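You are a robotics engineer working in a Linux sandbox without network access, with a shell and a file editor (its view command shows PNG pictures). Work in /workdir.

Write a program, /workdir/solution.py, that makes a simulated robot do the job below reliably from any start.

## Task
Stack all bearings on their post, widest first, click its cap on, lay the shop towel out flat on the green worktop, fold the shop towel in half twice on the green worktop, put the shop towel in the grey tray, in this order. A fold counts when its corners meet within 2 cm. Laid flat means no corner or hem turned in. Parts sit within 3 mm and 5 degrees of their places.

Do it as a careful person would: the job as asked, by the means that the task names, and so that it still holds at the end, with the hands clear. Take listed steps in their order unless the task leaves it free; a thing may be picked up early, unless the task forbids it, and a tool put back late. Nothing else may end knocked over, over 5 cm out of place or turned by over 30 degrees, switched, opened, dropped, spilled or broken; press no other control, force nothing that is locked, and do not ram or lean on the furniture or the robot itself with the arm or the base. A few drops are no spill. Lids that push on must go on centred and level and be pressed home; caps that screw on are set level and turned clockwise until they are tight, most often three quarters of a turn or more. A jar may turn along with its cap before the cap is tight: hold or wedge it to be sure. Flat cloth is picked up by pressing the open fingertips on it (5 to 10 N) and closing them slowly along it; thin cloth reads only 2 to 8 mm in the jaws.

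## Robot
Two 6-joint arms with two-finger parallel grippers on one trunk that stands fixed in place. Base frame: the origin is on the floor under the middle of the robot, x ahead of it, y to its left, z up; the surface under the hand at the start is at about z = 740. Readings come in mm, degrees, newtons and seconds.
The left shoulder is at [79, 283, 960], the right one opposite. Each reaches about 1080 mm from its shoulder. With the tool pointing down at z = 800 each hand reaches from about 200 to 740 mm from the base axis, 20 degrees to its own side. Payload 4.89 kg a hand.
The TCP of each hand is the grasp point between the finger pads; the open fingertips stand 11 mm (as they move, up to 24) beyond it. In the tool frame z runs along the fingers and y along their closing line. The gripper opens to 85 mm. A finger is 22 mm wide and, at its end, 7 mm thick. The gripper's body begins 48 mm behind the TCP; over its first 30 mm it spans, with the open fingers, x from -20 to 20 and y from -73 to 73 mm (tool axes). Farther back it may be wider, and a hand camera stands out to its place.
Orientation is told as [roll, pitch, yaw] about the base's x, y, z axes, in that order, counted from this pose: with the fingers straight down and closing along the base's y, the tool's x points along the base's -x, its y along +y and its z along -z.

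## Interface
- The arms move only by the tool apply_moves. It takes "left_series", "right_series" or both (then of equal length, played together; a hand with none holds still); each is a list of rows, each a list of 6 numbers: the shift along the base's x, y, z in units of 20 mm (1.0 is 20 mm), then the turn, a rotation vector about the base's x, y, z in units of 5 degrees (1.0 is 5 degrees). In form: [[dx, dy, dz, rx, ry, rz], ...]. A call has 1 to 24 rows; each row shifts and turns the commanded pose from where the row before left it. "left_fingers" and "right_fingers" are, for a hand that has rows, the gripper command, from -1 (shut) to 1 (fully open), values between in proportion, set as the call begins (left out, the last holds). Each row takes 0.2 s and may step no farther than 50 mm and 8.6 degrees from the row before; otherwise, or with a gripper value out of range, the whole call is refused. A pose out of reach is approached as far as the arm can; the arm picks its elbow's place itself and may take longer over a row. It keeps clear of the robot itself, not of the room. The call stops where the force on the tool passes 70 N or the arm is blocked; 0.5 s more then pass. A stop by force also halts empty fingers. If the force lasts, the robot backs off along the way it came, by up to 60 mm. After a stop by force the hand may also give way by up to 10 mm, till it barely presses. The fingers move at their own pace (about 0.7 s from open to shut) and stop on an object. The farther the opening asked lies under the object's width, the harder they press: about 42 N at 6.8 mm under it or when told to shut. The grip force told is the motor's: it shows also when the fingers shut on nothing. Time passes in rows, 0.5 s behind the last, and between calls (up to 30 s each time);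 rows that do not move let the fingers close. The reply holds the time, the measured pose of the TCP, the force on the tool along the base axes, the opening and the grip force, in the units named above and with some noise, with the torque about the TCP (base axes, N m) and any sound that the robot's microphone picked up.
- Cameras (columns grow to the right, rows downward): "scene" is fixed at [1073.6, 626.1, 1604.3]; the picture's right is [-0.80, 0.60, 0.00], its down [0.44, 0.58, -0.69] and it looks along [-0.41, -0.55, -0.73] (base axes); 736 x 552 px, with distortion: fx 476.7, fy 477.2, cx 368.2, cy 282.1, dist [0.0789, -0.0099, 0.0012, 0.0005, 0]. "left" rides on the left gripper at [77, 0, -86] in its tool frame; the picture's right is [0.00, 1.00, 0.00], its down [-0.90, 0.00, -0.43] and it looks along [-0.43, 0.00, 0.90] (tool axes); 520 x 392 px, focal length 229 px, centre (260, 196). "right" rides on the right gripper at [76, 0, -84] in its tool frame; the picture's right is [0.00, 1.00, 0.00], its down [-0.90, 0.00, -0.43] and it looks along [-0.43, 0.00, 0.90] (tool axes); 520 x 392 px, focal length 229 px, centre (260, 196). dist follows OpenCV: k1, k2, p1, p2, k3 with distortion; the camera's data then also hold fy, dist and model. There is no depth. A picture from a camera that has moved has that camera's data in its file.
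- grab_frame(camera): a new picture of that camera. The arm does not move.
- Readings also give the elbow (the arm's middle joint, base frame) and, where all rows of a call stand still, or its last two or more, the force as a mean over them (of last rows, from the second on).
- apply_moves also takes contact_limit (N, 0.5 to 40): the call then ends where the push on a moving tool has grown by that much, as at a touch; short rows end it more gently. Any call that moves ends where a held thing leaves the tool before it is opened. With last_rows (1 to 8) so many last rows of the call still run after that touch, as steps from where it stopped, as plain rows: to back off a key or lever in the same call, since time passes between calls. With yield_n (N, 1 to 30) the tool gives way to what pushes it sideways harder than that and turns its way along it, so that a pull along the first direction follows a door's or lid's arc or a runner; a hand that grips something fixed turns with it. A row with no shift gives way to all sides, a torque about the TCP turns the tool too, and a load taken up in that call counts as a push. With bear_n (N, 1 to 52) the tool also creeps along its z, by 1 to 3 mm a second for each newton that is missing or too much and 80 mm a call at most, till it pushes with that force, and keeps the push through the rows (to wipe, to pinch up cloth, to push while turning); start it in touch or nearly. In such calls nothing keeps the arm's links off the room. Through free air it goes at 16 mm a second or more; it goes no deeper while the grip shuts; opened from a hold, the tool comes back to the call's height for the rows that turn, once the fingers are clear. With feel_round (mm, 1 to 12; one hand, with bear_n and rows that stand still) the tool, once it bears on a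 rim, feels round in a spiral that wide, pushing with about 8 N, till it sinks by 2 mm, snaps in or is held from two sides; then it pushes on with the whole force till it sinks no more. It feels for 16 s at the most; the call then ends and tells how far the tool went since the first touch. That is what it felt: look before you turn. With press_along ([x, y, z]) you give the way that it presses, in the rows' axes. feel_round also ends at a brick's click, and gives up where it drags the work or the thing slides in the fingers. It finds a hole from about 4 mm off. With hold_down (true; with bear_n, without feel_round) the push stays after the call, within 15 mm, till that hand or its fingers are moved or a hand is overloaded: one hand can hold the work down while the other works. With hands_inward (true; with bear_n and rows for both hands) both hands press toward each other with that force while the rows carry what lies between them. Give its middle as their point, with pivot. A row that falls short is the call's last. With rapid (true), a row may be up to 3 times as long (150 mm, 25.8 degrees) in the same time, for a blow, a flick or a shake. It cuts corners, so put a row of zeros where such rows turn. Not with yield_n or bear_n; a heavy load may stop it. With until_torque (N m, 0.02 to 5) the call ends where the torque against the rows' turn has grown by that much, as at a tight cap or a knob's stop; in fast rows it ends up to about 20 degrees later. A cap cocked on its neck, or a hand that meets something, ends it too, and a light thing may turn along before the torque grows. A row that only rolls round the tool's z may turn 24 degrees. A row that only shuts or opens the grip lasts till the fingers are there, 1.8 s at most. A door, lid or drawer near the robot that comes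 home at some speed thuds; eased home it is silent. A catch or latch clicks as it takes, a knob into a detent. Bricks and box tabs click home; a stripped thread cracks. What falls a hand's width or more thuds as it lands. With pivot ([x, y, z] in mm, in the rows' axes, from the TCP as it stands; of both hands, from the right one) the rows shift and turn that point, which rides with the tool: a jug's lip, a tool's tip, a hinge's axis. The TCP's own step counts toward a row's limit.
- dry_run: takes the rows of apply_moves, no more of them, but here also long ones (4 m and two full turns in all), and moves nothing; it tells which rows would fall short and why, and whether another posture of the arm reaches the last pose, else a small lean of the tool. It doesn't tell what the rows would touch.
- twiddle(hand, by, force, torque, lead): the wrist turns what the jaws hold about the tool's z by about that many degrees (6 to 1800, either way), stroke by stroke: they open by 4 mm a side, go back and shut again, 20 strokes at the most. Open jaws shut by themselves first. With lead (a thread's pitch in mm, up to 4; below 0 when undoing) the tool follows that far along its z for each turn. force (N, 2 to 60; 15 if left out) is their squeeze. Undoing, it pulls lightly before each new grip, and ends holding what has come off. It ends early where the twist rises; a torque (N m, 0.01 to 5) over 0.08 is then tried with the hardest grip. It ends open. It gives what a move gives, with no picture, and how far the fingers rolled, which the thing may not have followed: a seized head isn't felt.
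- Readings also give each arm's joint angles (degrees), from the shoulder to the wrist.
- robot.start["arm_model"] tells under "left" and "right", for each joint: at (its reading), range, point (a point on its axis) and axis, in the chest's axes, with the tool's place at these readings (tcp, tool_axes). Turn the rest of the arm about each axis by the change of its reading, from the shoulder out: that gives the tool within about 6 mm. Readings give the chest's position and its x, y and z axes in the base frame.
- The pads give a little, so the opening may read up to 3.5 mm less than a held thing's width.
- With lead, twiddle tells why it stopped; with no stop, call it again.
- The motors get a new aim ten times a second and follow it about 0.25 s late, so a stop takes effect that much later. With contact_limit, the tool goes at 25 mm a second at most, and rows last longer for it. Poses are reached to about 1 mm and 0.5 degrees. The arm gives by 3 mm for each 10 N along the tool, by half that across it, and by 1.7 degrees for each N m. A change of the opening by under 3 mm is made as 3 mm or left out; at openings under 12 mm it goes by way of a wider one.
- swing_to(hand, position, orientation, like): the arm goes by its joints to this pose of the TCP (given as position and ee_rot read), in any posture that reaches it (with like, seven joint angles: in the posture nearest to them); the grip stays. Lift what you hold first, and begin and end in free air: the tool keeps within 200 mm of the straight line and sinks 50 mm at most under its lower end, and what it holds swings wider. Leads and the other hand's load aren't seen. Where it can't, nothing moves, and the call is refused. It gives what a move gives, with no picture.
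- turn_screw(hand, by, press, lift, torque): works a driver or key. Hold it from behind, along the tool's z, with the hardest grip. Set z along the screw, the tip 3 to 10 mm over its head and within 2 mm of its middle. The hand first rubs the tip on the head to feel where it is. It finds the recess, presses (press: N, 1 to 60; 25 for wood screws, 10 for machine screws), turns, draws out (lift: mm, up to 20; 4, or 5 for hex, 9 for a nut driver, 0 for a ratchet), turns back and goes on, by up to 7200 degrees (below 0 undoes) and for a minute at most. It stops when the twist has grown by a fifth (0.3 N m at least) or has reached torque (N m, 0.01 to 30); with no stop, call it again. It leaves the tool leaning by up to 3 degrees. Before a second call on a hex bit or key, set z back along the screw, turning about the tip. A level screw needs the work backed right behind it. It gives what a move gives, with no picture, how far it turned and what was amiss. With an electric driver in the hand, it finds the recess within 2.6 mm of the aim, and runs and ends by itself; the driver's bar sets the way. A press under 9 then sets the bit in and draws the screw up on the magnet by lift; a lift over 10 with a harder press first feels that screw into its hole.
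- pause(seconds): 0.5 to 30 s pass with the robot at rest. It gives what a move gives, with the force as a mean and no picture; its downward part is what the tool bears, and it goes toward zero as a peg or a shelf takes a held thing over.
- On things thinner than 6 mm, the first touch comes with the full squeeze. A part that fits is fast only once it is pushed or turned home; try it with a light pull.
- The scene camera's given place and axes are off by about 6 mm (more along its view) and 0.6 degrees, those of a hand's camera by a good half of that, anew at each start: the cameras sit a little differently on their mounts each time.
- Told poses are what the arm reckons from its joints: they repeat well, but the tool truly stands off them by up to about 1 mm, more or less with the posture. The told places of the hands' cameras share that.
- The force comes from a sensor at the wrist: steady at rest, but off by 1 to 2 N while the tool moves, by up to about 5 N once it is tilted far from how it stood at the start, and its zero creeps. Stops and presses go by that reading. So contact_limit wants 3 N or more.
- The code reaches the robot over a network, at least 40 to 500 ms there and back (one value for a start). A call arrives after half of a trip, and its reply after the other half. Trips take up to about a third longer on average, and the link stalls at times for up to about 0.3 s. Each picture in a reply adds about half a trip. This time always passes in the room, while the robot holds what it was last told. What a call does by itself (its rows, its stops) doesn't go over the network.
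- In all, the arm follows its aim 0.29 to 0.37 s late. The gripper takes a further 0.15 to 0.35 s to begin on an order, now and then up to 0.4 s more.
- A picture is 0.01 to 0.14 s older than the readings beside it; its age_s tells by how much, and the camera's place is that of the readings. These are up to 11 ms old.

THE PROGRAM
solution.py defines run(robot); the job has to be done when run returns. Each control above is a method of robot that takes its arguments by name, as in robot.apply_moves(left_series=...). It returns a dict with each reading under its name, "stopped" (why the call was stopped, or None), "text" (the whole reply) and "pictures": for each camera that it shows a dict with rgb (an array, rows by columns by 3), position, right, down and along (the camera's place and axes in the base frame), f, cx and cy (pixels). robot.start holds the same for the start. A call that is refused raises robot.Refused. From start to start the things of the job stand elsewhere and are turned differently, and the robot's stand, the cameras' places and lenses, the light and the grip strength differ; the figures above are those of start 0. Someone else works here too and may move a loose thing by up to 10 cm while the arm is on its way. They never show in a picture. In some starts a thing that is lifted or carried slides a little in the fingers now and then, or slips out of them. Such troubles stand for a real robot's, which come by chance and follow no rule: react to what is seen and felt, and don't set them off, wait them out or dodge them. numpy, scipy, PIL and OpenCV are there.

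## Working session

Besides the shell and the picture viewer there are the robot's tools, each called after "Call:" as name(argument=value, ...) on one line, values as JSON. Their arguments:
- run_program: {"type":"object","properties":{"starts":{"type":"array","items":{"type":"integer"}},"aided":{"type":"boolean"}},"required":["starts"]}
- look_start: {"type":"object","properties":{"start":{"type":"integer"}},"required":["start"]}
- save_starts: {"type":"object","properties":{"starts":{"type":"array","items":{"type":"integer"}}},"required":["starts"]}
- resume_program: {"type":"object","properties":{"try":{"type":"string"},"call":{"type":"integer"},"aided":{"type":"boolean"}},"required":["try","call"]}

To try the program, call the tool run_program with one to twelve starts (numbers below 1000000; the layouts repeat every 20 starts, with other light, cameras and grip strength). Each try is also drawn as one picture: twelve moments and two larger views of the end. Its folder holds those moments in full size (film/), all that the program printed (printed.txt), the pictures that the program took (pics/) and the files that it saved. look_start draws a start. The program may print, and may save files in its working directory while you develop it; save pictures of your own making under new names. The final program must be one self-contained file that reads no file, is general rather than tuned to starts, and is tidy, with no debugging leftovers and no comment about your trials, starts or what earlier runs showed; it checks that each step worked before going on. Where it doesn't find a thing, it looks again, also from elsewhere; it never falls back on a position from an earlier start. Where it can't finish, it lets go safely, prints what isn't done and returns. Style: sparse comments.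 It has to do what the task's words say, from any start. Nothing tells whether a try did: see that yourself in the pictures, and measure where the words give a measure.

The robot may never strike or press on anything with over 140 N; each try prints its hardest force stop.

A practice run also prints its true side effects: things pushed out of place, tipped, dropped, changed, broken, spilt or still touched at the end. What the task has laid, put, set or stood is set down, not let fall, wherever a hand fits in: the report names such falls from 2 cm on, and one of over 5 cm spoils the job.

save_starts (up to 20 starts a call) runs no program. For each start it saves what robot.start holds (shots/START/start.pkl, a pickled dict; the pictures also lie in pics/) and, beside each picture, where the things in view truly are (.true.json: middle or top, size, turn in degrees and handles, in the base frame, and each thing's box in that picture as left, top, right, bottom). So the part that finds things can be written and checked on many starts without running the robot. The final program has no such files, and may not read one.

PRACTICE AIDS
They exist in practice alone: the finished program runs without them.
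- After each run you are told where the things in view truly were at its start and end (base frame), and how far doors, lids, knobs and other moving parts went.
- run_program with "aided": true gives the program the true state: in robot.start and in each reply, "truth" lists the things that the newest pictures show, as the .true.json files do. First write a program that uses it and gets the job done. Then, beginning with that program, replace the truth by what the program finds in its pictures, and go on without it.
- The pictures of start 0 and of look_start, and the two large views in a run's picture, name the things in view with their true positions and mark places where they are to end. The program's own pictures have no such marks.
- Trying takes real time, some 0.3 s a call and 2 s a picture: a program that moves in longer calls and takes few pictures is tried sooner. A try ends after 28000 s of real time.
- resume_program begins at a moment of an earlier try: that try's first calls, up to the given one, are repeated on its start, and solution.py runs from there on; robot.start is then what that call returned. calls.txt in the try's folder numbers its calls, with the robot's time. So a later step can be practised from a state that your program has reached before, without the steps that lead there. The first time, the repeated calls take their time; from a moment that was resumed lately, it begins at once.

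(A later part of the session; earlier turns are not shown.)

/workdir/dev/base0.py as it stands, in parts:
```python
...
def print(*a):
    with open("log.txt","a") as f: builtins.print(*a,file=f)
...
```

Call:
run_program(starts=[87,88,89,91,92,93,95,97,99,102,103,105], aided=true)

```text
start 87: the program ran to its end; ended at 740 s after 420 calls; force stops 0; side effects: none; picture: runs/040_start87/film.png
truly, at the start (base frame, mm): white-sealed bearing middle [703.0, 359.0, 755.0], turned -64.0 degrees; black-sealed bearing middle [583.0, 185.0, 756.0], turned -131.0 degrees; blue-sealed bearing middle [568.0, 342.0, 756.0], turned -94.0 degrees; red-sealed bearing middle [680.0, 181.0, 755.0], turned 114.0 degrees; green-sealed bearing middle [496.0, 388.0, 754.0], turned 117.0 degrees; orange-sealed bearing middle [699.0, 258.0, 754.0], turned 6.0 degrees; brown-sealed bearing middle [626.0, 280.0, 753.0], turned -90.0 degrees; keeper cap middle [390.0, 400.0, 749.0], turned 163.0 degrees; shop towel middle [605.0, -59.0, 759.0], its own corners [[581.0, -41.0, 741.0], [493.0, -117.0, 745.0], [636.0, -170.0, 741.0], [750.0, 31.0, 741.0]], 27% lying open; green worktop top [747.0, -110.0, 740.0], turned -90.0 degrees; grey tray top [588.0, -467.0, 744.0], turned -96.0 degrees; bearing post middle [473.0, 240.0, 804.0], turned -90.0 degrees; bearing board middle [558.0, 280.0, 744.0], turned -90.0 degrees
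truly, at the end (base frame, mm): white-sealed bearing middle [703.0, 359.0, 755.0], turned -64.0 degrees; black-sealed bearing middle [583.0, 185.0, 756.0], turned -131.0 degrees; blue-sealed bearing middle [568.0, 342.0, 756.0], turned -94.0 degrees; red-sealed bearing middle [680.0, 181.0, 755.0], turned 114.0 degrees; green-sealed bearing middle [496.0, 388.0, 754.0], turned 117.0 degrees; orange-sealed bearing middle [699.0, 258.0, 754.0], turned 6.0 degrees; brown-sealed bearing middle [626.0, 280.0, 753.0], turned -90.0 degrees; keeper cap middle [390.0, 400.0, 749.0], turned 163.0 degrees; shop towel middle [706.0, -130.0, 746.0], its own corners [[798.0, 83.0, 792.0], [778.0, -186.0, 774.0], [578.0, -305.0, 741.0], [500.0, -12.0, 750.0]], 67% lying open; green worktop top [747.0, -110.0, 740.0], turned -90.0 degrees; grey tray top [588.0, -467.0, 744.0], turned -96.0 degrees; bearing post middle [473.0, 240.0, 804.0], turned -90.0 degrees; bearing board middle [558.0, 280.0, 744.0], turned -90.0 degrees

start 88: the program ran to its end; ended at 752 s after 432 calls; force stops 0; side effects: none; picture: runs/040_start88/film.png
truly, at the start (base frame, mm): white-sealed bearing middle [669.0, 271.0, 755.0], turned -104.0 degrees; black-sealed bearing middle [594.0, 118.0, 756.0], turned -90.0 degrees; blue-sealed bearing middle [533.0, 284.0, 756.0], turned -159.0 degrees; red-sealed bearing middle [699.0, 111.0, 755.0], turned -36.0 degrees; green-sealed bearing middle [533.0, 217.0, 754.0], turned 171.0 degrees; orange-sealed bearing middle [686.0, 170.0, 754.0], turned -90.0 degrees; brown-sealed bearing middle [615.0, 187.0, 753.0], turned 148.0 degrees; shop towel middle [601.0, -164.0, 760.0], its own corners [[575.0, -146.0, 741.0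], [493.0, -213.0, 742.0], [653.0, -260.0, 742.0], [745.0, -53.0, 741.0]], 27% lying open; green worktop top [747.0, -210.0, 740.0], turned -90.0 degrees; new copper coil middle [708.0, 660.0, 759.0], turned -90.0 degrees; red scrap tray middle [828.0, 630.0, 757.0], turned -90.0 degrees; bearing board middle [558.0, 180.0, 744.0], turned -90.0 degrees; bearing post middle [473.0, 140.0, 804.0], turned -90.0 degrees; rotor housing middle [768.0, 850.0, 833.0], turned -90.0 degrees
truly, at the end (base frame, mm): white-sealed bearing middle [669.0, 271.0, 755.0], turned -104.0 degrees; black-sealed bearing middle [594.0, 118.0, 756.0], turned -90.0 degrees; blue-sealed bearing middle [533.0, 284.0, 756.0], turned -159.0 degrees; red-sealed bearing middle [699.0, 111.0, 755.0], turned -36.0 degrees; green-sealed bearing middle [533.0, 217.0, 754.0], turned 171.0 degrees; orange-sealed bearing middle [686.0, 170.0, 754.0], turned -90.0 degrees; brown-sealed bearing middle [615.0, 187.0, 753.0], turned 148.0 degrees; keeper cap middle [452.0, 304.0, 752.0], turned 9.0 degrees; shop towel middle [590.0, -150.0, 757.0], its own corners [[534.0, -188.0, 752.0], [460.0, -143.0, 745.0], [607.0, -210.0, 751.0], [799.0, -171.0, 751.0]], 26% lying open; green worktop top [747.0, -210.0, 740.0], turned -90.0 degrees; grey tray top [556.0, -565.0, 744.0], turned -117.0 degrees; bearing post middle [473.0, 140.0, 804.0], turned -90.0 degrees; bearing board middle [558.0, 180.0, 744.0], turned -90.0 degrees

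start 89: the program ran to its end; ended at 745 s after 436 calls; force stops 0; side effects: towel tray was pushed out of place; picture: runs/040_start89/film.png
truly, at the start (base frame, mm): white-sealed bearing middle [576.0, 240.0, 755.0], turned -90.0 degrees; black-sealed bearing middle [462.0, 104.0, 756.0], turned 154.0 degrees; blue-sealed bearing middle [495.0, 292.0, 754.0], turned -112.0 degrees; red-sealed bearing middle [563.0, 77.0, 755.0], turned 36.0 degrees; green-sealed bearing middle [291.0, 186.0, 752.0], turned -65.0 degrees; orange-sealed bearing middle [586.0, 170.0, 754.0], turned -90.0 degrees; brown-sealed bearing middle [487.0, 189.0, 753.0], turned 47.0 degrees; keeper cap middle [622.0, 295.0, 753.0], turned 85.0 degrees; shop towel middle [564.0, -126.0, 759.0], its own corners [[536.0, -137.0, 741.0], [503.0, -233.0, 741.0], [659.0, -168.0, 757.0], [611.0, 42.0, 741.0]], 29% lying open; green worktop top [647.0, -210.0, 740.0], turned -90.0 degrees; grey tray top [474.0, -513.0, 744.0], turned -90.0 degrees; bearing post middle [373.0, 140.0, 804.0], turned -90.0 degrees; bearing board middle [458.0, 180.0, 744.0], turned -90.0 degrees
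truly, at the end (base frame, mm): white-sealed bearing middle [576.0, 240.0, 755.0], turned -90.0 degrees; black-sealed bearing middle [462.0, 104.0, 756.0], turned 154.0 degrees; blue-sealed bearing middle [495.0, 292.0, 754.0], turned -112.0 degrees; red-sealed bearing middle [563.0, 77.0, 755.0], turned 36.0 degrees; green-sealed bearing middle [291.0, 186.0, 752.0], turned -65.0 degrees; orange-sealed bearing middle [586.0, 170.0, 754.0], turned -90.0 degrees; brown-sealed bearing middle [487.0, 189.0, 753.0], turned 47.0 degrees; keeper cap middle [622.0, 295.0, 753.0], turned 85.0 degrees; shop towel middle [635.0, -128.0, 742.0], its own corners [[827.0, 67.0, 747.0], [440.0, 63.0, 741.0], [448.0, -295.0, 741.0], [820.0, -305.0, 748.0]], 97% lying open; green worktop top [647.0, -210.0, 740.0], turned -90.0 degrees; grey tray top [399.0, -457.0, 744.0], turned -86.0 degrees; bearing board middle [458.0, 180.0, 744.0], turned -90.0 degrees; bearing post middle [373.0, 140.0, 804.0], turned -90.0 degrees

start 91: the program ran to its end; ended at 750 s after 434 calls; force stops 0; side effects: none; picture: runs/040_start91/film.png
truly, at the start (base frame, mm): white-sealed bearing middle [597.0, 292.0, 755.0], turned 93.0 degrees; black-sealed bearing middle [468.0, 131.0, 756.0], turned 171.0 degrees; blue-sealed bearing middle [504.0, 305.0, 756.0], turned -68.0 degrees; red-sealed bearing middle [508.0, 214.0, 755.0], turned 86.0 degrees; green-sealed bearing middle [378.0, 326.0, 754.0], turned 126.0 degrees; orange-sealed bearing middle [586.0, 220.0, 754.0], turned -90.0 degrees; brown-sealed bearing middle [446.0, 195.0, 753.0], turned -63.0 degrees; keeper cap middle [325.0, 353.0, 752.0], turned -2.0 degrees; shop towel middle [611.0,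 -152.0, 760.0], its own corners [[562.0, -148.0, 742.0], [504.0, -203.0, 744.0], [621.0, -238.0, 745.0], [749.0, -35.0, 741.0]], 29% lying open; grey tray top [496.0, -452.0, 744.0], turned -94.0 degrees; new copper coil middle [608.0, 710.0, 759.0], turned -90.0 degrees; bearing board middle [458.0, 230.0, 744.0], turned -90.0 degrees; red scrap tray middle [728.0, 680.0, 757.0], turned -90.0 degrees; bearing post middle [373.0, 190.0, 804.0], turned -90.0 degrees; wing nut middle [668.0, 847.0, 867.0], turned -90.0 degrees
truly, at the end (base frame, mm): white-sealed bearing middle [597.0, 292.0, 755.0], turned 93.0 degrees; black-sealed bearing middle [462.0, 138.0, 756.0], turned 165.0 degrees; blue-sealed bearing middle [504.0, 305.0, 756.0], turned -68.0 degrees; red-sealed bearing middle [508.0, 214.0, 755.0], turned 86.0 degrees; green-sealed bearing middle [378.0, 326.0, 754.0], turned 126.0 degrees; orange-sealed bearing middle [586.0, 220.0, 754.0], turned -90.0 degrees; brown-sealed bearing middle [446.0, 195.0, 753.0], turned -63.0 degrees; keeper cap middle [325.0, 353.0, 752.0], turned -2.0 degrees; shop towel middle [692.0, -144.0, 748.0], its own corners [[768.0, 11.0, 767.0], [518.0, -43.0, 741.0], [509.0, -225.0, 743.0], [773.0, -218.0, 741.0]], 54% lying open; green worktop top [647.0, -160.0, 740.0], turned -90.0 degrees; grey tray top [496.0, -452.0, 744.0], turned -94.0 degrees; bearing board middle [458.0, 230.0, 744.0], turned -90.0 degrees; bearing post middle [373.0, 190.0, 804.0], turned -90.0 degrees

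start 92: the program ran to its end; ended at 749 s after 378 calls; force stops 0; side effects: none; picture: runs/040_start92/film.png
truly, at the start (base frame, mm): white-sealed bearing middle [599.0, 308.0, 755.0], turned -46.0 degrees; black-sealed bearing middle [494.0, 134.0, 756.0], turned -11.0 degrees; blue-sealed bearing middle [504.0, 318.0, 756.0], turned -111.0 degrees; red-sealed bearing middle [580.0, 158.0, 755.0], turned -90.0 degrees; green-sealed bearing middle [363.0, 267.0, 754.0], turned 28.0 degrees; orange-sealed bearing middle [586.0, 220.0, 754.0], turned -90.0 degrees; brown-sealed bearing middle [526.0, 230.0, 753.0], turned -90.0 degrees; keeper cap middle [282.0, 240.0, 752.0], turned 91.0 degrees; shop towel middle [492.0, -133.0, 760.0], its own corners [[463.0, -139.0, 741.0], [420.0, -234.0, 742.0], [568.0, -192.0, 741.0], [549.0, 1.0, 742.0]], 24% lying open; green worktop top [647.0, -160.0, 740.0], turned -90.0 degrees; grey tray top [457.0, -462.0, 744.0], turned -60.0 degrees; bearing board middle [458.0, 230.0, 744.0], turned -90.0 degrees; bearing post middle [373.0, 190.0, 804.0], turned -90.0 degrees
truly, at the end (base frame, mm): white-sealed bearing middle [599.0, 308.0, 755.0], turned -46.0 degrees; black-sealed bearing middle [494.0, 134.0, 756.0], turned -11.0 degrees; blue-sealed bearing middle [504.0, 318.0, 756.0], turned -111.0 degrees; red-sealed bearing middle [580.0, 158.0, 755.0], turned -90.0 degrees; green-sealed bearing middle [363.0, 267.0, 754.0], turned 28.0 degrees; orange-sealed bearing middle [586.0, 220.0, 754.0], turned -90.0 degrees; brown-sealed bearing middle [526.0, 230.0, 753.0], turned -90.0 degrees; keeper cap middle [282.0, 240.0, 752.0], turned 91.0 degrees; shop towel middle [630.0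, -80.0, 741.0], its own corners [[829.0, 115.0, 745.0], [462.0, 100.0, 754.0], [432.0, -275.0, 741.0], [823.0, -275.0, 750.0]], 100% lying open; green worktop top [647.0, -160.0, 740.0], turned -90.0 degrees; grey tray top [456.0, -466.0, 744.0], turned -60.0 degrees; bearing board middle [458.0, 230.0, 744.0], turned -90.0 degrees; bearing post middle [373.0, 190.0, 804.0], turned -90.0 degrees; new copper coil middle [608.0, 710.0, 759.0], turned -90.0 degrees

start 93: the program ran to its end; ended at 746 s after 395 calls; force stops 0; side effects: none; picture: runs/040_start93/film.png
truly, at the start (base frame, mm): white-sealed bearing middle [677.0, 221.0, 755.0], turned -135.0 degrees; black-sealed bearing middle [558.0, 124.0, 756.0], turned 2.0 degrees; blue-sealed bearing middle [499.0, 213.0, 756.0], turned 37.0 degrees; red-sealed bearing middle [663.0, 64.0, 755.0], turned 100.0 degrees; green-sealed bearing middle [403.0, 188.0, 754.0], turned 65.0 degrees; orange-sealed bearing middle [686.0, 120.0, 754.0], turned -90.0 degrees; brown-sealed bearing middle [557.0, 41.0, 753.0], turned -114.0 degrees; keeper cap middle [396.0, 246.0, 753.0], turned -129.0 degrees; shop towel middle [618.0, -234.0, 761.0], its own corners [[594.0, -222.0, 741.0], [512.0, -285.0, 743.0], [666.0, -311.0, 741.0], [765.0, -153.0, 741.0]], 25% lying open; green worktop top [747.0, -260.0, 740.0], turned -90.0 degrees; grey tray top [546.0, -629.0, 744.0], turned -84.0 degrees; bearing post middle [473.0, 90.0, 804.0], turned -90.0 degrees; bearing board middle [558.0, 130.0, 744.0], turned -90.0 degrees; new copper coil middle [708.0, 610.0, 759.0], turned -90.0 degrees; red scrap tray middle [828.0, 580.0, 757.0], turned -90.0 degrees
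truly, at the end (base frame, mm): white-sealed bearing middle [677.0, 221.0, 755.0], turned -135.0 degrees; black-sealed bearing middle [558.0, 124.0, 756.0], turned 2.0 degrees; blue-sealed bearing middle [499.0, 213.0, 756.0], turned 37.0 degrees; red-sealed bearing middle [663.0, 64.0, 755.0], turned 100.0 degrees; green-sealed bearing middle [403.0, 188.0, 754.0], turned 65.0 degrees; orange-sealed bearing middle [686.0, 120.0, 754.0], turned -90.0 degrees; brown-sealed bearing middle [557.0, 41.0, 753.0], turned -114.0 degrees; keeper cap middle [396.0, 246.0, 753.0], turned -129.0 degrees; shop towel middle [650.0, -197.0, 747.0], its own corners [[786.0, -61.0, 751.0], [823.0, -317.0, 765.0], [456.0, -359.0, 741.0], [526.0, -147.0, 741.0]], 62% lying open; green worktop top [747.0, -260.0, 740.0], turned -90.0 degrees; grey tray top [546.0, -629.0, 744.0], turned -84.0 degrees; new copper coil middle [708.0, 610.0, 759.0], turned -90.0 degrees

start 95: the program ran to its end; ended at 766 s after 461 calls; force stops 0; side effects: none; picture: runs/040_start95/film.png
truly, at the start (base frame, mm): white-sealed bearing middle [638.0, 195.0, 755.0], turned 85.0 degrees; black-sealed bearing middle [513.0, 76.0, 756.0], turned -38.0 degrees; blue-sealed bearing middle [546.0, 250.0, 752.0], turned -113.0 degrees; red-sealed bearing middle [656.0, 62.0, 755.0], turned 72.0 degrees; green-sealed bearing middle [441.0, 192.0, 754.0], turned 151.0 degrees; orange-sealed bearing middle [636.0, 120.0, 754.0], turned -90.0 degrees; brown-sealed bearing middle [576.0, 130.0, 753.0], turned -90.0 degrees; keeper cap middle [339.0, 105.0, 754.0], turned -49.0 degrees; shop towel middle [608.0, -220.0, 760.0], its own corners [[592.0, -190.0, 741.0], [500.0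, -257.0, 747.0], [664.0, -311.0, 743.0], [720.0, -120.0, 741.0]], 26% lying open; green worktop top [697.0, -260.0, 740.0], turned -90.0 degrees; grey tray top [523.0, -551.0, 744.0], turned -77.0 degrees; bearing post middle [423.0, 90.0, 804.0], turned -90.0 degrees; bearing board middle [508.0, 130.0, 744.0], turned -90.0 degrees; new copper coil middle [658.0, 610.0, 759.0], turned -90.0 degrees
truly, at the end (base frame, mm): white-sealed bearing middle [638.0, 195.0, 755.0], turned 85.0 degrees; black-sealed bearing middle [513.0, 76.0, 756.0], turned -38.0 degrees; blue-sealed bearing middle [546.0, 250.0, 752.0], turned -113.0 degrees; red-sealed bearing middle [656.0, 62.0, 755.0], turned 72.0 degrees; green-sealed bearing middle [441.0, 192.0, 754.0], turned 151.0 degrees; orange-sealed bearing middle [636.0, 120.0, 754.0], turned -90.0 degrees; brown-sealed bearing middle [576.0, 130.0, 753.0], turned -90.0 degrees; keeper cap middle [339.0, 105.0, 754.0], turned -49.0 degrees; shop towel middle [644.0, -189.0, 741.0], its own corners [[452.0, -383.0, 741.0], [840.0, -380.0, 747.0], [837.0, 5.0, 741.0], [464.0, -14.0, 741.0]], 99% lying open; green worktop top [697.0, -260.0, 740.0], turned -90.0 degrees; new copper coil middle [658.0, 610.0, 759.0], turned -90.0 degrees

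start 97: the program ran to its end; ended at 754 s after 505 calls; force stops 0; side effects: none; picture: runs/040_start97/film.png
truly, at the start (base frame, mm): white-sealed bearing middle [591.0, 167.0, 755.0], turned 127.0 degrees; black-sealed bearing middle [461.0, 118.0, 756.0], turned -153.0 degrees; blue-sealed bearing middle [487.0, 222.0, 756.0], turned -14.0 degrees; red-sealed bearing middle [580.0, 58.0, 755.0], turned -90.0 degrees; green-sealed bearing middle [382.0, 170.0, 754.0], turned 148.0 degrees; orange-sealed bearing middle [524.0, 50.0, 754.0], turned -73.0 degrees; brown-sealed bearing middle [448.0, 49.0, 753.0], turned 92.0 degrees; keeper cap middle [305.0, 231.0, 758.0], turned 76.0 degrees; shop towel middle [539.0, -252.0, 759.0], its own corners [[508.0, -239.0, 741.0], [444.0, -332.0, 746.0], [589.0, -308.0, 741.0], [655.0, -112.0, 741.0]], 29% lying open; green worktop top [647.0, -260.0, 740.0], turned -90.0 degrees; grey tray top [453.0, -546.0, 744.0], turned -76.0 degrees; new copper coil middle [608.0, 610.0, 759.0], turned -90.0 degrees; red scrap tray middle [728.0, 580.0, 757.0], turned -90.0 degrees; wing nut middle [668.0, 747.0, 867.0], turned -90.0 degrees; blue t-shirt middle [745.0, -622.0, 784.0], its own corners (two of the hem, then the upper outer ends) [[651.0, -630.0, 743.0], [755.0, -604.0, 742.0], [664.0, -748.0, 752.0], [676.0, -563.0, 741.0]], the middle of its top edge [854.0, -654.0, 744.0], 12% lying open
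truly, at the end (base frame, mm): white-sealed bearing middle [591.0, 167.0, 755.0], turned 127.0 degrees; black-sealed bearing middle [461.0, 118.0, 756.0], turned -153.0 degrees; blue-sealed bearing middle [487.0, 222.0, 756.0], turned -14.0 degrees; red-sealed bearing middle [580.0, 58.0, 755.0], turned -90.0 degrees; green-sealed bearing middle [382.0, 170.0, 754.0], turned 148.0 degrees; orange-sealed bearing middle [524.0, 50.0, 754.0], turned -73.0 degrees; brown-sealed bearing middle [448.0, 49.0, 753.0], turned 92.0 degrees; keeper cap middle [305.0, 231.0, 758.0], turned 76.0 degrees; shop towel middle [647.0, -184.0, 741.0], its own corners [[464.0, -382.0, 741.0], [850.0, -370.0, 741.0], [830.0, 15.0, 741.0], [460.0, -12.0, 741.0]], 98% lying open; green worktop top [647.0, -260.0, 740.0], turned -90.0 degrees; grey tray top [453.0, -546.0, 744.0], turned -76.0 degrees; new copper coil middle [608.0, 610.0, 759.0], turned -90.0 degrees; wing nut middle [668.0, 747.0, 867.0], turned -90.0 degrees; red scrap tray middle [728.0, 580.0, 757.0], turned -90.0 degrees; volute cover middle [654.0, 800.0, 875.0], turned -90.0 degrees

start 99: the program ran to its end; ended at 732 s after 462 calls; force stops 0; side effects: none; picture: runs/040_start99/film.png
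truly, at the start (base frame, mm): white-sealed bearing middle [770.0, 272.0, 754.0], turned 75.0 degrees; black-sealed bearing middle [625.0, 71.0, 756.0], turned 171.0 degrees; blue-sealed bearing middle [654.0, 268.0, 756.0], turned -57.0 degrees; red-sealed bearing middle [732.0, 143.0, 755.0], turned -52.0 degrees; green-sealed bearing middle [455.0, 270.0, 754.0], turned -76.0 degrees; orange-sealed bearing middle [597.0, 149.0, 754.0], turned -111.0 degrees; brown-sealed bearing middle [676.0, 180.0, 753.0], turned -90.0 degrees; keeper cap middle [510.0, 300.0, 752.0], turned -2.0 degrees; shop towel middle [708.0, -167.0, 761.0], its own corners [[679.0, -157.0, 741.0], [593.0, -209.0, 741.0], [754.0, -246.0, 741.0], [829.0, -64.0, 741.0]], 28% lying open; green worktop top [797.0, -210.0, 740.0], turned -90.0 degrees; grey tray top [594.0, -512.0, 744.0], turned -93.0 degrees; bearing board middle [608.0, 180.0, 744.0], turned -90.0 degrees; bearing post middle [523.0, 140.0, 804.0], turned -90.0 degrees; new copper coil middle [758.0, 660.0, 759.0], turned -90.0 degrees
truly, at the end (base frame, mm): white-sealed bearing middle [770.0, 272.0, 754.0], turned 75.0 degrees; black-sealed bearing middle [625.0, 71.0, 756.0], turned 171.0 degrees; blue-sealed bearing middle [654.0, 268.0, 756.0], turned -57.0 degrees; red-sealed bearing middle [732.0, 143.0, 755.0], turned -52.0 degrees; green-sealed bearing middle [455.0, 270.0, 754.0], turned -76.0 degrees; orange-sealed bearing middle [597.0, 149.0, 754.0], turned -111.0 degrees; brown-sealed bearing middle [676.0, 180.0, 753.0], turned -90.0 degrees; keeper cap middle [510.0, 300.0, 752.0], turned -2.0 degrees; shop towel middle [703.0, -143.0, 748.0], its own corners [[597.0, -136.0, 750.0], [780.0, 68.0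, 757.0], [527.0, -142.0, 741.0], [801.0, -349.0, 768.0]], 43% lying open; green worktop top [797.0, -210.0, 740.0], turned -90.0 degrees; grey tray top [594.0, -512.0, 744.0], turned -93.0 degrees; bearing post middle [523.0, 140.0, 804.0], turned -90.0 degrees

start 102: the program ran to its end; ended at 750 s after 428 calls; force stops 0; side effects: none; picture: runs/040_start102/film.png
truly, at the start (base frame, mm): white-sealed bearing middle [666.0, 263.0, 755.0], turned 95.0 degrees; black-sealed bearing middle [561.0, 139.0, 756.0], turned 62.0 degrees; blue-sealed bearing middle [547.0, 315.0, 756.0], turned -107.0 degrees; red-sealed bearing middle [592.0, 227.0, 755.0], turned -4.0 degrees; green-sealed bearing middle [442.0, 344.0, 751.0], turned 29.0 degrees; orange-sealed bearing middle [511.0, 231.0, 754.0], turned 171.0 degrees; brown-sealed bearing middle [349.0, 197.0, 753.0], turned -15.0 degrees; keeper cap middle [469.0, 111.0, 749.0], turned 68.0 degrees; shop towel middle [592.0, -116.0, 762.0], its own corners [[568.0, -95.0, 741.0], [487.0, -162.0, 748.0], [619.0, -210.0, 741.0], [732.0, -49.0, 744.0]], 25% lying open; green worktop top [697.0, -160.0, 740.0], turned -90.0 degrees; grey tray top [513.0, -452.0, 744.0], turned -98.0 degrees; new copper coil middle [658.0, 710.0, 759.0], turned -90.0 degrees; red scrap tray middle [778.0, 680.0, 757.0], turned -90.0 degrees; bearing post middle [423.0, 190.0, 804.0], turned -90.0 degrees; wing nut middle [718.0, 847.0, 867.0], turned -90.0 degrees; bearing board middle [508.0, 230.0, 744.0], turned -90.0 degrees
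truly, at the end (base frame, mm): white-sealed bearing middle [666.0, 263.0, 755.0], turned 95.0 degrees; black-sealed bearing middle [561.0, 139.0, 756.0], turned 62.0 degrees; blue-sealed bearing middle [547.0, 315.0, 756.0], turned -107.0 degrees; red-sealed bearing middle [592.0, 227.0, 755.0], turned -4.0 degrees; orange-sealed bearing middle [511.0, 231.0, 754.0], turned 171.0 degrees; keeper cap middle [469.0, 113.0, 749.0], turned 69.0 degrees; shop towel middle [544.0, -63.0, 759.0], its own corners [[576.0, -99.0, 765.0], [482.0, 54.0, 742.0], [569.0, -110.0, 741.0], [545.0, -212.0, 755.0]], 25% lying open; green worktop top [697.0, -160.0, 740.0], turned -90.0 degrees; grey tray top [513.0, -452.0, 744.0], turned -98.0 degrees; bearing board middle [508.0, 230.0, 744.0], turned -90.0 degrees; bearing post middle [423.0, 190.0, 804.0], turned -90.0 degrees

start 103: the program ran to its end; ended at 756 s after 532 calls; force stops 0; side effects: none; picture: runs/040_start103/film.png
truly, at the start (base frame, mm): white-sealed bearing middle [422.0, 139.0, 755.0], turned -42.0 degrees; black-sealed bearing middle [586.0, 1.0, 756.0], turned -104.0 degrees; blue-sealed bearing middle [593.0, 161.0, 756.0], turned 147.0 degrees; red-sealed bearing middle [698.0, -3.0, 755.0], turned -157.0 degrees; green-sealed bearing middle [510.0, 170.0, 754.0], turned 81.0 degrees; orange-sealed bearing middle [686.0, 70.0, 754.0], turned -90.0 degrees; brown-sealed bearing middle [584.0, 91.0, 753.0], turned -154.0 degrees; keeper cap middle [731.0, 176.0, 749.0], turned -28.0 degrees; shop towel middle [639.0, -328.0, 760.0], its own corners [[608.0, -322.0, 741.0], [528.0, -388.0, 742.0], [689.0, -396.0, 744.0], [767.0, -225.0, 741.0]], 27% lying open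; green worktop top [747.0, -310.0, 740.0], turned -90.0 degrees; grey tray top [555.0, -615.0, 744.0], turned -109.0 degrees; bearing board middle [558.0, 80.0, 744.0], turned -90.0 degrees; bearing post middle [473.0, 40.0, 804.0], turned -90.0 degrees; new copper coil middle [708.0, 560.0, 759.0], turned -90.0 degrees; red scrap tray middle [828.0, 530.0, 757.0], turned -90.0 degrees
truly, at the end (base frame, mm): white-sealed bearing middle [422.0, 139.0, 755.0], turned -42.0 degrees; black-sealed bearing middle [586.0, 1.0, 756.0], turned -104.0 degrees; blue-sealed bearing middle [593.0, 161.0, 756.0], turned 147.0 degrees; red-sealed bearing middle [698.0, -3.0, 755.0], turned -157.0 degrees; green-sealed bearing middle [510.0, 170.0, 754.0], turned 81.0 degrees; orange-sealed bearing middle [686.0, 70.0, 754.0], turned -90.0 degrees; brown-sealed bearing middle [584.0, 91.0, 753.0], turned -154.0 degrees; keeper cap middle [731.0, 176.0, 749.0], turned -28.0 degrees; shop towel middle [718.0, -164.0, 747.0], its own corners [[554.0, -101.0, 744.0], [829.0, -63.0, 754.0], [798.0, -424.0, 755.0], [754.0, -96.0, 752.0]], 43% lying open; green worktop top [747.0, -310.0, 740.0], turned -90.0 degrees; grey tray top [555.0, -615.0, 744.0], turned -109.0 degrees; new copper coil middle [708.0, 560.0, 759.0], turned -90.0 degrees

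start 105: the program ran to its end; ended at 759 s after 453 calls; force stops 0; side effects: none; picture: runs/040_start105/film.png
truly, at the start (base frame, mm): white-sealed bearing middle [629.0, 293.0, 753.0], turned 16.0 degrees; black-sealed bearing middle [507.0, 121.0, 755.0], turned 37.0 degrees; blue-sealed bearing middle [492.0, 292.0, 756.0], turned -90.0 degrees; red-sealed bearing middle [580.0, 158.0, 755.0], turned -90.0 degrees; orange-sealed bearing middle [586.0, 220.0, 754.0], turned -90.0 degrees; brown-sealed bearing middle [454.0, 211.0, 753.0], turned -85.0 degrees; keeper cap middle [278.0, 225.0, 752.0], turned 87.0 degrees; shop towel middle [543.0, -176.0, 759.0], its own corners [[511.0, -161.0, 741.0], [433.0, -213.0, 746.0], [586.0, -268.0, 741.0], [681.0, -70.0, 741.0]], 28% lying open; green worktop top [647.0, -160.0, 740.0], turned -90.0 degrees; grey tray top [450.0, -506.0, 744.0], turned -116.0 degrees; bearing board middle [458.0, 230.0, 744.0], turned -90.0 degrees; bearing post middle [373.0, 190.0, 804.0], turned -90.0 degrees; new copper coil middle [608.0, 710.0, 759.0], turned -90.0 degrees; red scrap tray middle [728.0, 680.0, 757.0], turned -90.0 degrees
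truly, at the end (base frame, mm): white-sealed bearing middle [629.0, 293.0, 753.0], turned 16.0 degrees; black-sealed bearing middle [507.0, 121.0, 755.0], turned 37.0 degrees; blue-sealed bearing middle [492.0, 292.0, 756.0], turned -90.0 degrees; red-sealed bearing middle [580.0, 158.0, 755.0], turned -90.0 degrees; green-sealed bearing middle [362.0, 321.0, 754.0], turned -95.0 degrees; orange-sealed bearing middle [586.0, 220.0, 754.0], turned -90.0 degrees; brown-sealed bearing middle [454.0, 211.0, 753.0], turned -85.0 degrees; keeper cap middle [278.0, 225.0, 752.0], turned 87.0 degrees; shop towel middle [738.0, -60.0, 754.0], its own corners [[799.0, -226.0, 741.0], [643.0, -184.0, 741.0], [607.0, 54.0, 741.0], [622.0, -10.0, 750.0]], 29% lying open; green worktop top [647.0, -160.0, 740.0], turned -90.0 degrees; grey tray top [450.0, -506.0, 744.0], turned -116.0 degrees; bearing board middle [458.0, 230.0, 744.0], turned -90.0 degrees; bearing post middle [373.0, 190.0, 804.0], turned -90.0 degrees; new copper coil middle [608.0, 710.0, 759.0], turned -90.0 degrees
```

```bash
cd /workdir; for d in runs/040_start*; do echo == $d; grep -E "^(GAPS (fold|lined|tray|rel)|FLAT|HALF|QUARTER|STOWED|UNFIN|END|MISFIT|spread)" $d/log.txt | sed -E 's/^spread alone.*/a/; s/^spread.*/s/; s/ 1798[0-9.]*//; s/GAPS //; s/ +/ /g; s/ (3[5-9][0-9]|40[0-9])\.//g' | tr '\n' ';' | sed 's/FLAT/\n FLAT/g'; echo; done
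```

```text
== runs/040_start102
s;s;
 FLAT 135.7;released [ 9. 21.] 0.5;fold1 [ 9. 26.] 0.51;MISFIT 13.39;HALF True -90;released [ 9. 22. 24. 26. 26. 29.] 0.26;fold2 [ 9. 13. 17. 19. 26. 26.] 0.27;MISFIT 22.46;QUARTER True 327.1;lined [ 8. 12. 14. 19. 23. 25.] 0.26;MISFIT 22.26;tray [10. 14. 16. 20. 21. 22.] 0.26;STOWED True1;a;s;s;s;s;s;s;END 749.9;
== runs/040_start103
a;s;s;s;
 FLAT 265.0;released [ 16. 23.] 0.47;fold1 [ 15. 22.] 0.47;MISFIT 17.72;HALF True 90;released [14. 22. 30. 31. 34. 35.] 0.27;fold2 [20. 21. 25. 30. 31. 32.] 0.27;MISFIT 29.35;QUARTER True 436.9;lined [18. 23. 24. 26. 31. 31.] 0.27;MISFIT 31.72;tray [16. 25. 29. 30. 31. 32.] 0.27;STOWED True 500.9;a;a;s;s;a;s;END 755.4;
== runs/040_start105
s;s;
 FLAT 144.5;released [ 24. 115.] 0.53;HALF False -90;QUARTER False 191.7;STOWED None 191.7;a;s;s;s;
 FLAT0;released [ 19. 26.] 0.5;fold1 [ 8. 11.] 0.5;MISFIT 5.72;HALF True 90;released [ 8. 11. 18. 23. 25. 27.] 0.26;fold2 [ 6. 7. 9. 9. 12. 15.] 0.26;MISFIT 12.71;QUARTER True 587.4;lined [ 6. 7. 9. 11. 11. 15.] 0.26;MISFIT 10.03;tray [ 5. 8. 10. 12. 14. 22.] 0.26;STOWED True 654.5;a;s;END 758.1;
== runs/040_start87
s;s;s;
 FLAT 178.3;released [ 7. 15.] 0.51;fold1 [ 8. 15.] 0.51;MISFIT 10.58;HALF True -90;released [ 8. 12. 12. 14. 16. 17.] 0.27;fold2 [10. 12. 14. 15. 16. 25.] 0.27;MISFIT 27.33;QUARTER True8;lined [ 9. 13. 14. 14. 16. 26.] 0.27;MISFIT 27.05;tray [ 3. 9. 9. 18. 19. 27.] 0.26;STOWED True 436.5;a;s;s;s;a;s;s;END 739.9;
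== runs/040_start88
s;s;s;
 FLAT 261.2;released [ 38. 124.] 0.54;HALF False -90;QUARTER False 299.2;STOWED None 299.2;s;s;a;s;s;s;s;s;s;a;END 751.8;
== runs/040_start89
s;s;s;s;s;s;s;s;s;s;END 745.2;
== runs/040_start91
s;s;s;s;
 FLAT 335.2;released [ 5. 7.] 0.51;fold1 [ 5. 5.] 0.51;MISFIT 7.91;HALF True 90;released [ 5. 12. 14. 19. 23. 26.] 0.25;fold2 [ 5. 8. 11. 14. 17. 17.] 0.25;MISFIT 14.32;QUARTER True 531.9;lined [ 6. 7. 12. 15. 17. 17.] 0.26;MISFIT 13.15;tray [ 4. 8. 11. 16. 17. 17.] 0.26;STOWED True 602.1;a;s;s;END 749.9;
== runs/040_start92
s;s;s;s;s;s;s;s;s;END 748.6;
== runs/040_start93
s;s;s;
 FLAT 216.7;released [ 11. 17.] 0.51;fold1 [ 6. 11.] 0.51;MISFIT 5.73;HALF True 90;released [ 6. 12. 19. 19. 25. 25.] 0.26;fold2 [ 4. 4. 5. 11. 12. 14.] 0.27;MISFIT 12.02;QUARTER True 442.4;lined [ 3. 5. 5. 11. 11. 13.] 0.26;MISFIT 12.05;tray [ 2. 4. 5. 17. 18. 22.] 0.26;STOWED True 522.6;a;s;s;s;END 744.7;
== runs/040_start95
s;s;
 FLAT 154.3;released [ 2. 7.] 0.5;fold1 [ 3. 7.] 0.51;MISFIT 7.35;HALF True -90;released [ 3. 14. 21. 22. 32. 32.] 0.26;fold2 [ 3. 3. 18. 19. 20. 21.] 0.26;MISFIT 19.28;QUARTER True 336.1;lined [ 3. 4. 18. 18. 20. 21.] 0.27;MISFIT 20.67;tray [ 6. 6. 20. 23. 24. 27.] 0.26;STOWED True5;a;a;s;s;s;s;s;END 765.3;
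== runs/040_start97
s;s;s;
 FLAT 246.7;released [ 3. 8.] 0.51;fold1 [ 2. 8.] 0.51;MISFIT 7.41;HALF True 90;released [ 6. 11. 25. 26. 29. 30.] 0.27;fold2 [ 6. 13. 14. 16. 17. 17.] 0.26;MISFIT 17.03;QUARTER True2;lined [ 7. 12. 12. 16. 17. 17.] 0.27;MISFIT 13.34;tray [ 4. 15. 15. 17. 20. 21.] 0.26;STOWED True 471.8;a;a;s;s;s;END 754.1;
== runs/040_start99
s;s;
 FLAT 138.4;released [ 24. 66.] 0.53;HALF False -90;QUARTER False 180.0;STOWED None 180.0;a;s;s;
 FLAT 340.9;released [ 6. 17.] 0.51;fold1 [ 6. 12.] 0.51;MISFIT 17.39;HALF True 90;released [11. 14. 15. 17. 17. 19.] 0.27;fold2 [11. 12. 12. 16. 19. 20.] 0.27;MISFIT 27.02;QUARTER True 515.6;lined [11. 11. 11. 15. 17. 19.] 0.27;MISFIT 21.11;tray [16. 16. 17. 18. 19. 24.] 0.26;STOWED True 583.5;a;s;s;END 731.8;
```

```bash
cd /workdir; cat > dev/t_trace.py <<'E'
import re,ast,sys,numpy as np
np.set_printoptions(precision=0,suppress=True,linewidth=200)
for d in sys.argv[2:]:
    L=open(f'runs/{d}/log.txt').read().split('\n')
    on=False
    for i,l in enumerate(L):
        if l.startswith('fold '+sys.argv[1]): on=True; print('==',d,l)
        if not on: continue
        m=re.match(r'\s+TRUE (\w+) (\[\[.*\]\])',l)
        if m:
            C=np.array(ast.literal_eval(m.group(2)))
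            print('%-9s'%m.group(1),*[str(c) for c in C])
            if m.group(1)=='survey': on=False
        elif l.startswith(('   tips','   short','   stretched','   behind')) and l.strip()!='behind 0': print(l[:130])
E
python dev/t_trace.py 1 040_start{88,99,105,102,103}
```

```text
== 040_start88 fold 1 [(134, 20), (44, 20)]
seen      [427  40 743] [ 423 -348  741] [ 816 -350  741] [815  36 741]
pinched   [428  42 743] [ 423 -348  741] [ 793 -343  741] [798  22 750]
   tips [801.3  19.1 749.4] [ 790.8 -329.2  750.9] 2.4 2.4 [-0.4  0.2  0.3]
lifted    [428  42 743] [ 423 -348  741] [ 716 -349  791] [731  23 814]
seen      [427  42 743] [ 423 -348  741] [ 543 -326  752] [530  21 794]
   short left [-1.5  3. ] held 34.21 end 11.0 short 14.0 tip [425.3  41.5] [459.1  20.6 761.3] 2.4
   short right [1. 0.] held 32.95 end 0.0 short 3.0 tip [ 424.3 -353.5] [ 456.9 -329.3  761.3] 0.3
landing   [425  42 743] [ 423 -348  741] [ 545 -328  753] [461  22 762]
landed    [425  42 743] [ 423 -348  741] [ 545 -328  753] [461  22 762]
released  [425  42 743] [ 423 -348  741] [ 545 -328  753] [457  24 752]
survey    [425  42 743] [ 423 -348  741] [ 545 -328  753] [457  24 752]
== 040_start99 fold 1 [(133, 20), (43, 20)]
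seen      [ 824 -335  741] [ 432 -331  741] [444  66 744] [830  45 756]
pinched   [ 801 -331  744] [ 432 -331  741] [445  67 744] [815  32 770]
   tips [811.7  33.5 750.2] [ 797.1 -316.   751.4] 1.6 2.1 [-0.4 -0.1 -0.8]
lifted    [ 729 -338  790] [ 432 -331  741] [445  67 744] [746  32 833]
seen      [ 498 -328  744] [ 432 -331  741] [445  66 744] [535  42 811]
   short left [-1.5 -2.5] held 33.03 end 13.0 short 16.0 tip [441.2  67.5] [473.8  43.5 760.9] 1.6
   short right [ 3.5 -3.5] held 29.1 end 13.0 short 16.0 tip [ 435.3 -333.3] [ 464.9 -309.8  762.1] 0.0
landing   [ 498 -333  743] [ 432 -331  741] [441  66 742] [468  46 779]
landed    [ 498 -333  743] [ 432 -331  741] [441  66 742] [468  46 779]
released  [ 498 -333  743] [ 432 -331  741] [439  66 742] [459  55 748]
survey    [ 498 -333  743] [ 432 -331  741] [439  66 742] [459  55 748]
== 040_start99 fold 1 [(-46, 20), (47, 20)]
seen      [ 439 -349  742] [443  42 741] [834  42 741] [ 830 -344  752]
pinched   [ 439 -349  742] [443  42 741] [809  20 750] [ 811 -327  770]
   tips [807.9  20.1 750.3] [ 809.5 -327.5  750.7] 2.1 1.6 [ 0.1  0.6 -0.2]
lifted    [ 439 -349  742] [443  42 741] [742  20 813] [ 742 -328  833]
   stretched 350.64 366.97 [-0.2 -1.1  0.8] [-0.2  2.5  0.1]
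seen      [ 439 -349  742] [442  42 741] [537  28 793] [ 532 -339  812]
   short left [-2.5 -6. ] held 34.17 end 7.0 short 10.0 tip [436.3  46.1] [470.7  27.2 761.3] 1.6
   short right [ 6.5 -2.5] held 26.06 end 2.0 short 5.0 tip [ 442.5 -351.5] [ 468.7 -336.4  761.9] 1.6
landing   [ 440 -349  742] [437  42 741] [470  26 761] [ 463 -339  780]
   short left [-0.5  0. ] held 24.79 end -2.0 short 1.0 tip [435.8  46.1] [460.8  28.5 761.4] 1.6
   short right [0. 0.] held 20.77 end -5.0 short -2.0 tip [ 442.5 -351.5] [ 463.5 -334.   761. ] 1.6
landing   [ 440 -349  742] [437  43 741] [459  26 761] [ 458 -337  779]
landed    [ 440 -349  742] [437  43 741] [459  26 761] [ 458 -337  779]
released  [ 440 -349  743] [437  43 741] [445  38 755] [ 440 -344  747]
patted    [ 439 -349  740] [432  42 740] [443  45 740] [ 437 -345  741]
ironed    [ 439 -349  743] [432  42 741] [443  45 746] [ 438 -344  747]
survey    [ 439 -349  743] [432  42 741] [443  45 746] [ 438 -344  747]
== 040_start105 fold 1 [(-48, 10), (45, 20)]
seen      [ 823 -288  741] [ 429 -281  741] [443 114 744] [825  95 758]
pinched   [ 800 -263  753] [ 432 -284  741] [443 113 744] [806  83 770]
   tips [805.9  82.6 751.3] [ 799.1 -263.4  750.8] 1.9 1.6 [0.5 0.4 0. ]
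lifted    [ 731 -260  816] [ 432 -284  741] [443 113 743] [739  84 833]
seen      [ 542 -262  743] [ 435 -284  741] [440 113 741] [536  92 812]
   short left [-8.5 12. ] held 41.07 end 24.0 short 27.0 tip [432.  112.9] [471.2  93.2 761.3] 1.9
   short right [11. -3.] held 20.71 end -5.0 short -2.0 tip [ 436.8 -282.3] [ 458.  -252.7  760.9] 0.0
landing   [ 549 -266  743] [ 435 -284  741] [435 112 741] [468  96 780]
landed    [ 549 -266  743] [ 435 -284  741] [435 112 741] [468  96 780]
released  [ 549 -266  743] [ 435 -284  741] [436 112 741] [456 106 752]
survey    [ 549 -266  743] [ 435 -284  741] [436 112 741] [456 106 752]
== 040_start105 fold 1 [(-44, 20), (45, 20)]
seen      [822  87 741] [432  83 741] [ 435 -310  741] [ 827 -301  746]
pinched   [798  65 750] [432  83 741] [ 436 -310  741] [ 806 -281  757]
   tips [797.1  64.9 751.3] [ 802.2 -282.9  750.3] 2.4 2.4 [ 0.4 -0.3  0.3]
lifted    [731  64 813] [432  83 741] [ 436 -310  741] [ 738 -281  820]
   stretched 350.93 363.11 [ 0.6 -2.8  1.4] [1.2 3.  0.5]
seen      [526  67 792] [434  83 741] [ 435 -311  741] [ 527 -290  799]
   short left [-2.  1.] held 33.79 end 3.0 short 6.0 tip [428.7  83. ] [463.2  67.4 761.6] 2.4
   short right [4.5 0. ] held 28.39 end 4.0 short 7.0 tip [ 436.6 -310.3] [ 464.3 -291.2  761.4] 2.4
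landing   [460  64 761] [431  82 741] [ 435 -311  741] [ 459 -289  768]
   short left [0. 0.] held 25.98 end -4.0 short -1.0 tip [428.7  83. ] [455.5  66.3 761.1] 2.4
   short right [0.  0.5] held 20.96 end -1.0 short 2.0 tip [ 436.6 -309.8] [ 456.9 -292.2  761.3] 2.4
landing   [452  63 760] [431  82 741] [ 435 -311  741] [ 452 -290  768]
landed    [452  63 760] [431  82 741] [ 435 -311  741] [ 452 -290  768]
released  [434  69 763] [431  83 741] [ 433 -310  741] [ 435 -298  755]
patted    [426  80 741] [430  84 740] [ 432 -310  740] [ 425 -307  741]
ironed    [425  80 746] [430  84 741] [ 432 -310  741] [ 428 -305  750]
survey    [425  80 746] [430  84 741] [ 432 -310  741] [ 428 -305  750]
== 040_start102 fold 1 [(-46, 20), (46, 20)]
seen      [ 830 -284  741] [ 439 -288  741] [438 101 762] [826 104 750]
pinched   [ 808 -261  750] [ 439 -288  741] [438 101 762] [806  85 762]
   tips [803.5  85.2 751.1] [ 811.  -258.4  750.9] 2.7 2.3 [-0.1 -0.1  0.4]
lifted    [ 741 -262  814] [ 439 -288  741] [438 101 762] [739  83 825]
   stretched 346.69 353.48 [-0.3 -3.5  0.3] [-1.2  2.1 -0.4]
seen      [ 541 -268  793] [ 439 -288  741] [438 101 761] [532  86 804]
   short left [-12.5  15. ] held 44.72 end 16.0 short 19.0 tip [423.8  93.8] [468.4  84.  761.5] 2.7
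   short right [1.  2.5] held 31.09 end -2.0 short 1.0 tip [ 439.4 -286.4] [ 470.1 -264.   761.2] 1.7
landing   [ 472 -265  761] [ 437 -288  741] [439 102 762] [464  84 772]
   short left [ 3. -2.] held 22.7 end -5.0 short -2.0 tip [426.8  95.7] [449.3  77.3 761.6] 2.7
   short right [0. 0.] held 29.83 end -3.0 short 0.0 tip [ 439.4 -286.4] [ 468.9 -269.8  761.1] 1.7
landing   [ 471 -271  761] [ 437 -288  741] [437 100 757] [445  78 772]
landed    [ 471 -271  761] [ 437 -288  741] [437 100 757] [445  78 772]
released  [ 445 -285  745] [ 437 -288  741] [437 102 754] [430  82 754]
patted    [ 444 -293  741] [ 436 -287  740] [438 108 741] [417  94 741]
ironed    [ 444 -293  743] [ 437 -287  741] [438 107 745] [418  91 746]
survey    [ 444 -293  743] [ 437 -287  741] [438 107 745] [418  91 746]
== 040_start103 fold 1 [(134, 10), (45, 20)]
seen      [831 -43 746] [ 822 -424  755] [ 431 -424  742] [445 -39 759]
pinched   [815 -75 764] [ 805 -406  769] [ 432 -424  742] [445 -39 759]
   tips [807.3 -67.4 750.8] [ 798.7 -411.8  751.3] 2.0 2.0 [ 1.4 -0.4 -0.3]
lifted    [744 -74 827] [ 737 -402  832] [ 432 -424  742] [445 -39 759]
   stretched 347.44 356.14 [ 1.6 -3.6 -0.1] [0.1 4.3 1.2]
seen      [527 -59 809] [ 522 -406  811] [ 432 -424  742] [445 -39 759]
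   short left [-11.5  -4.5] held 44.94 end 39.0 short 42.0 tip [425.1 -25.9] [468.5 -53.9 761.2] 2.0
   short right [-1.5 -1.5] held 33.42 end -2.0 short 1.0 tip [ 429.8 -427.2] [ 464.5 -406.1  761.4] 2.0
landing   [460 -58 776] [ 455 -403  778] [ 434 -425  742] [426 -39 759]
   short left [-9.  -0.5] held 15.13 end 8.0 short 11.0 tip [416.1 -24.8] [429.7 -51.5 760.8] 2.0
   short right [1.5 0. ] held 29.78 end -11.0 short -8.0 tip [ 431.3 -427.3] [ 462.4 -404.3  761.2] 2.0
landing   [422 -55 776] [ 453 -402  778] [ 435 -425  742] [416 -38 758]
   short left [-2.  0.] held 8.29 end 4.0 short 7.0 tip [414.1 -24.7] [420.9 -51.  761.2] 2.0
   short right [0. 1.] held 28.84 end -12.0 short -9.0 tip [ 431.3 -426.3] [ 461.5 -402.8  761.7] 2.0
landing   [413 -55 776] [ 452 -400  779] [ 436 -425  742] [410 -37 759]
   short left [-6.   0.5] held 11.15 end -35.0 short -32.0 tip [408.1 -24.9] [417.8 -50.5 761.5] 2.0
   short right [0.5 0. ] held 28.04 end -13.0 short -10.0 tip [ 431.8 -426.3] [ 461.2 -402.9  761.5] 2.0
landing   [409 -54 776] [ 451 -400  778] [ 436 -424  742] [408 -37 759]
landed    [409 -54 776] [ 451 -400  778] [ 436 -424  742] [408 -37 759]
released  [390 -45 741] [ 425 -413  741] [ 436 -424  742] [406 -35 754]
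patted    [390 -45 741] [ 423 -416  740] [ 436 -424  740] [405 -35 754]
ironed    [390 -45 741] [ 424 -416  741] [ 437 -424  742] [405 -35 754]
survey    [390 -45 741] [ 424 -416  741] [ 437 -424  742] [405 -35 754]
```

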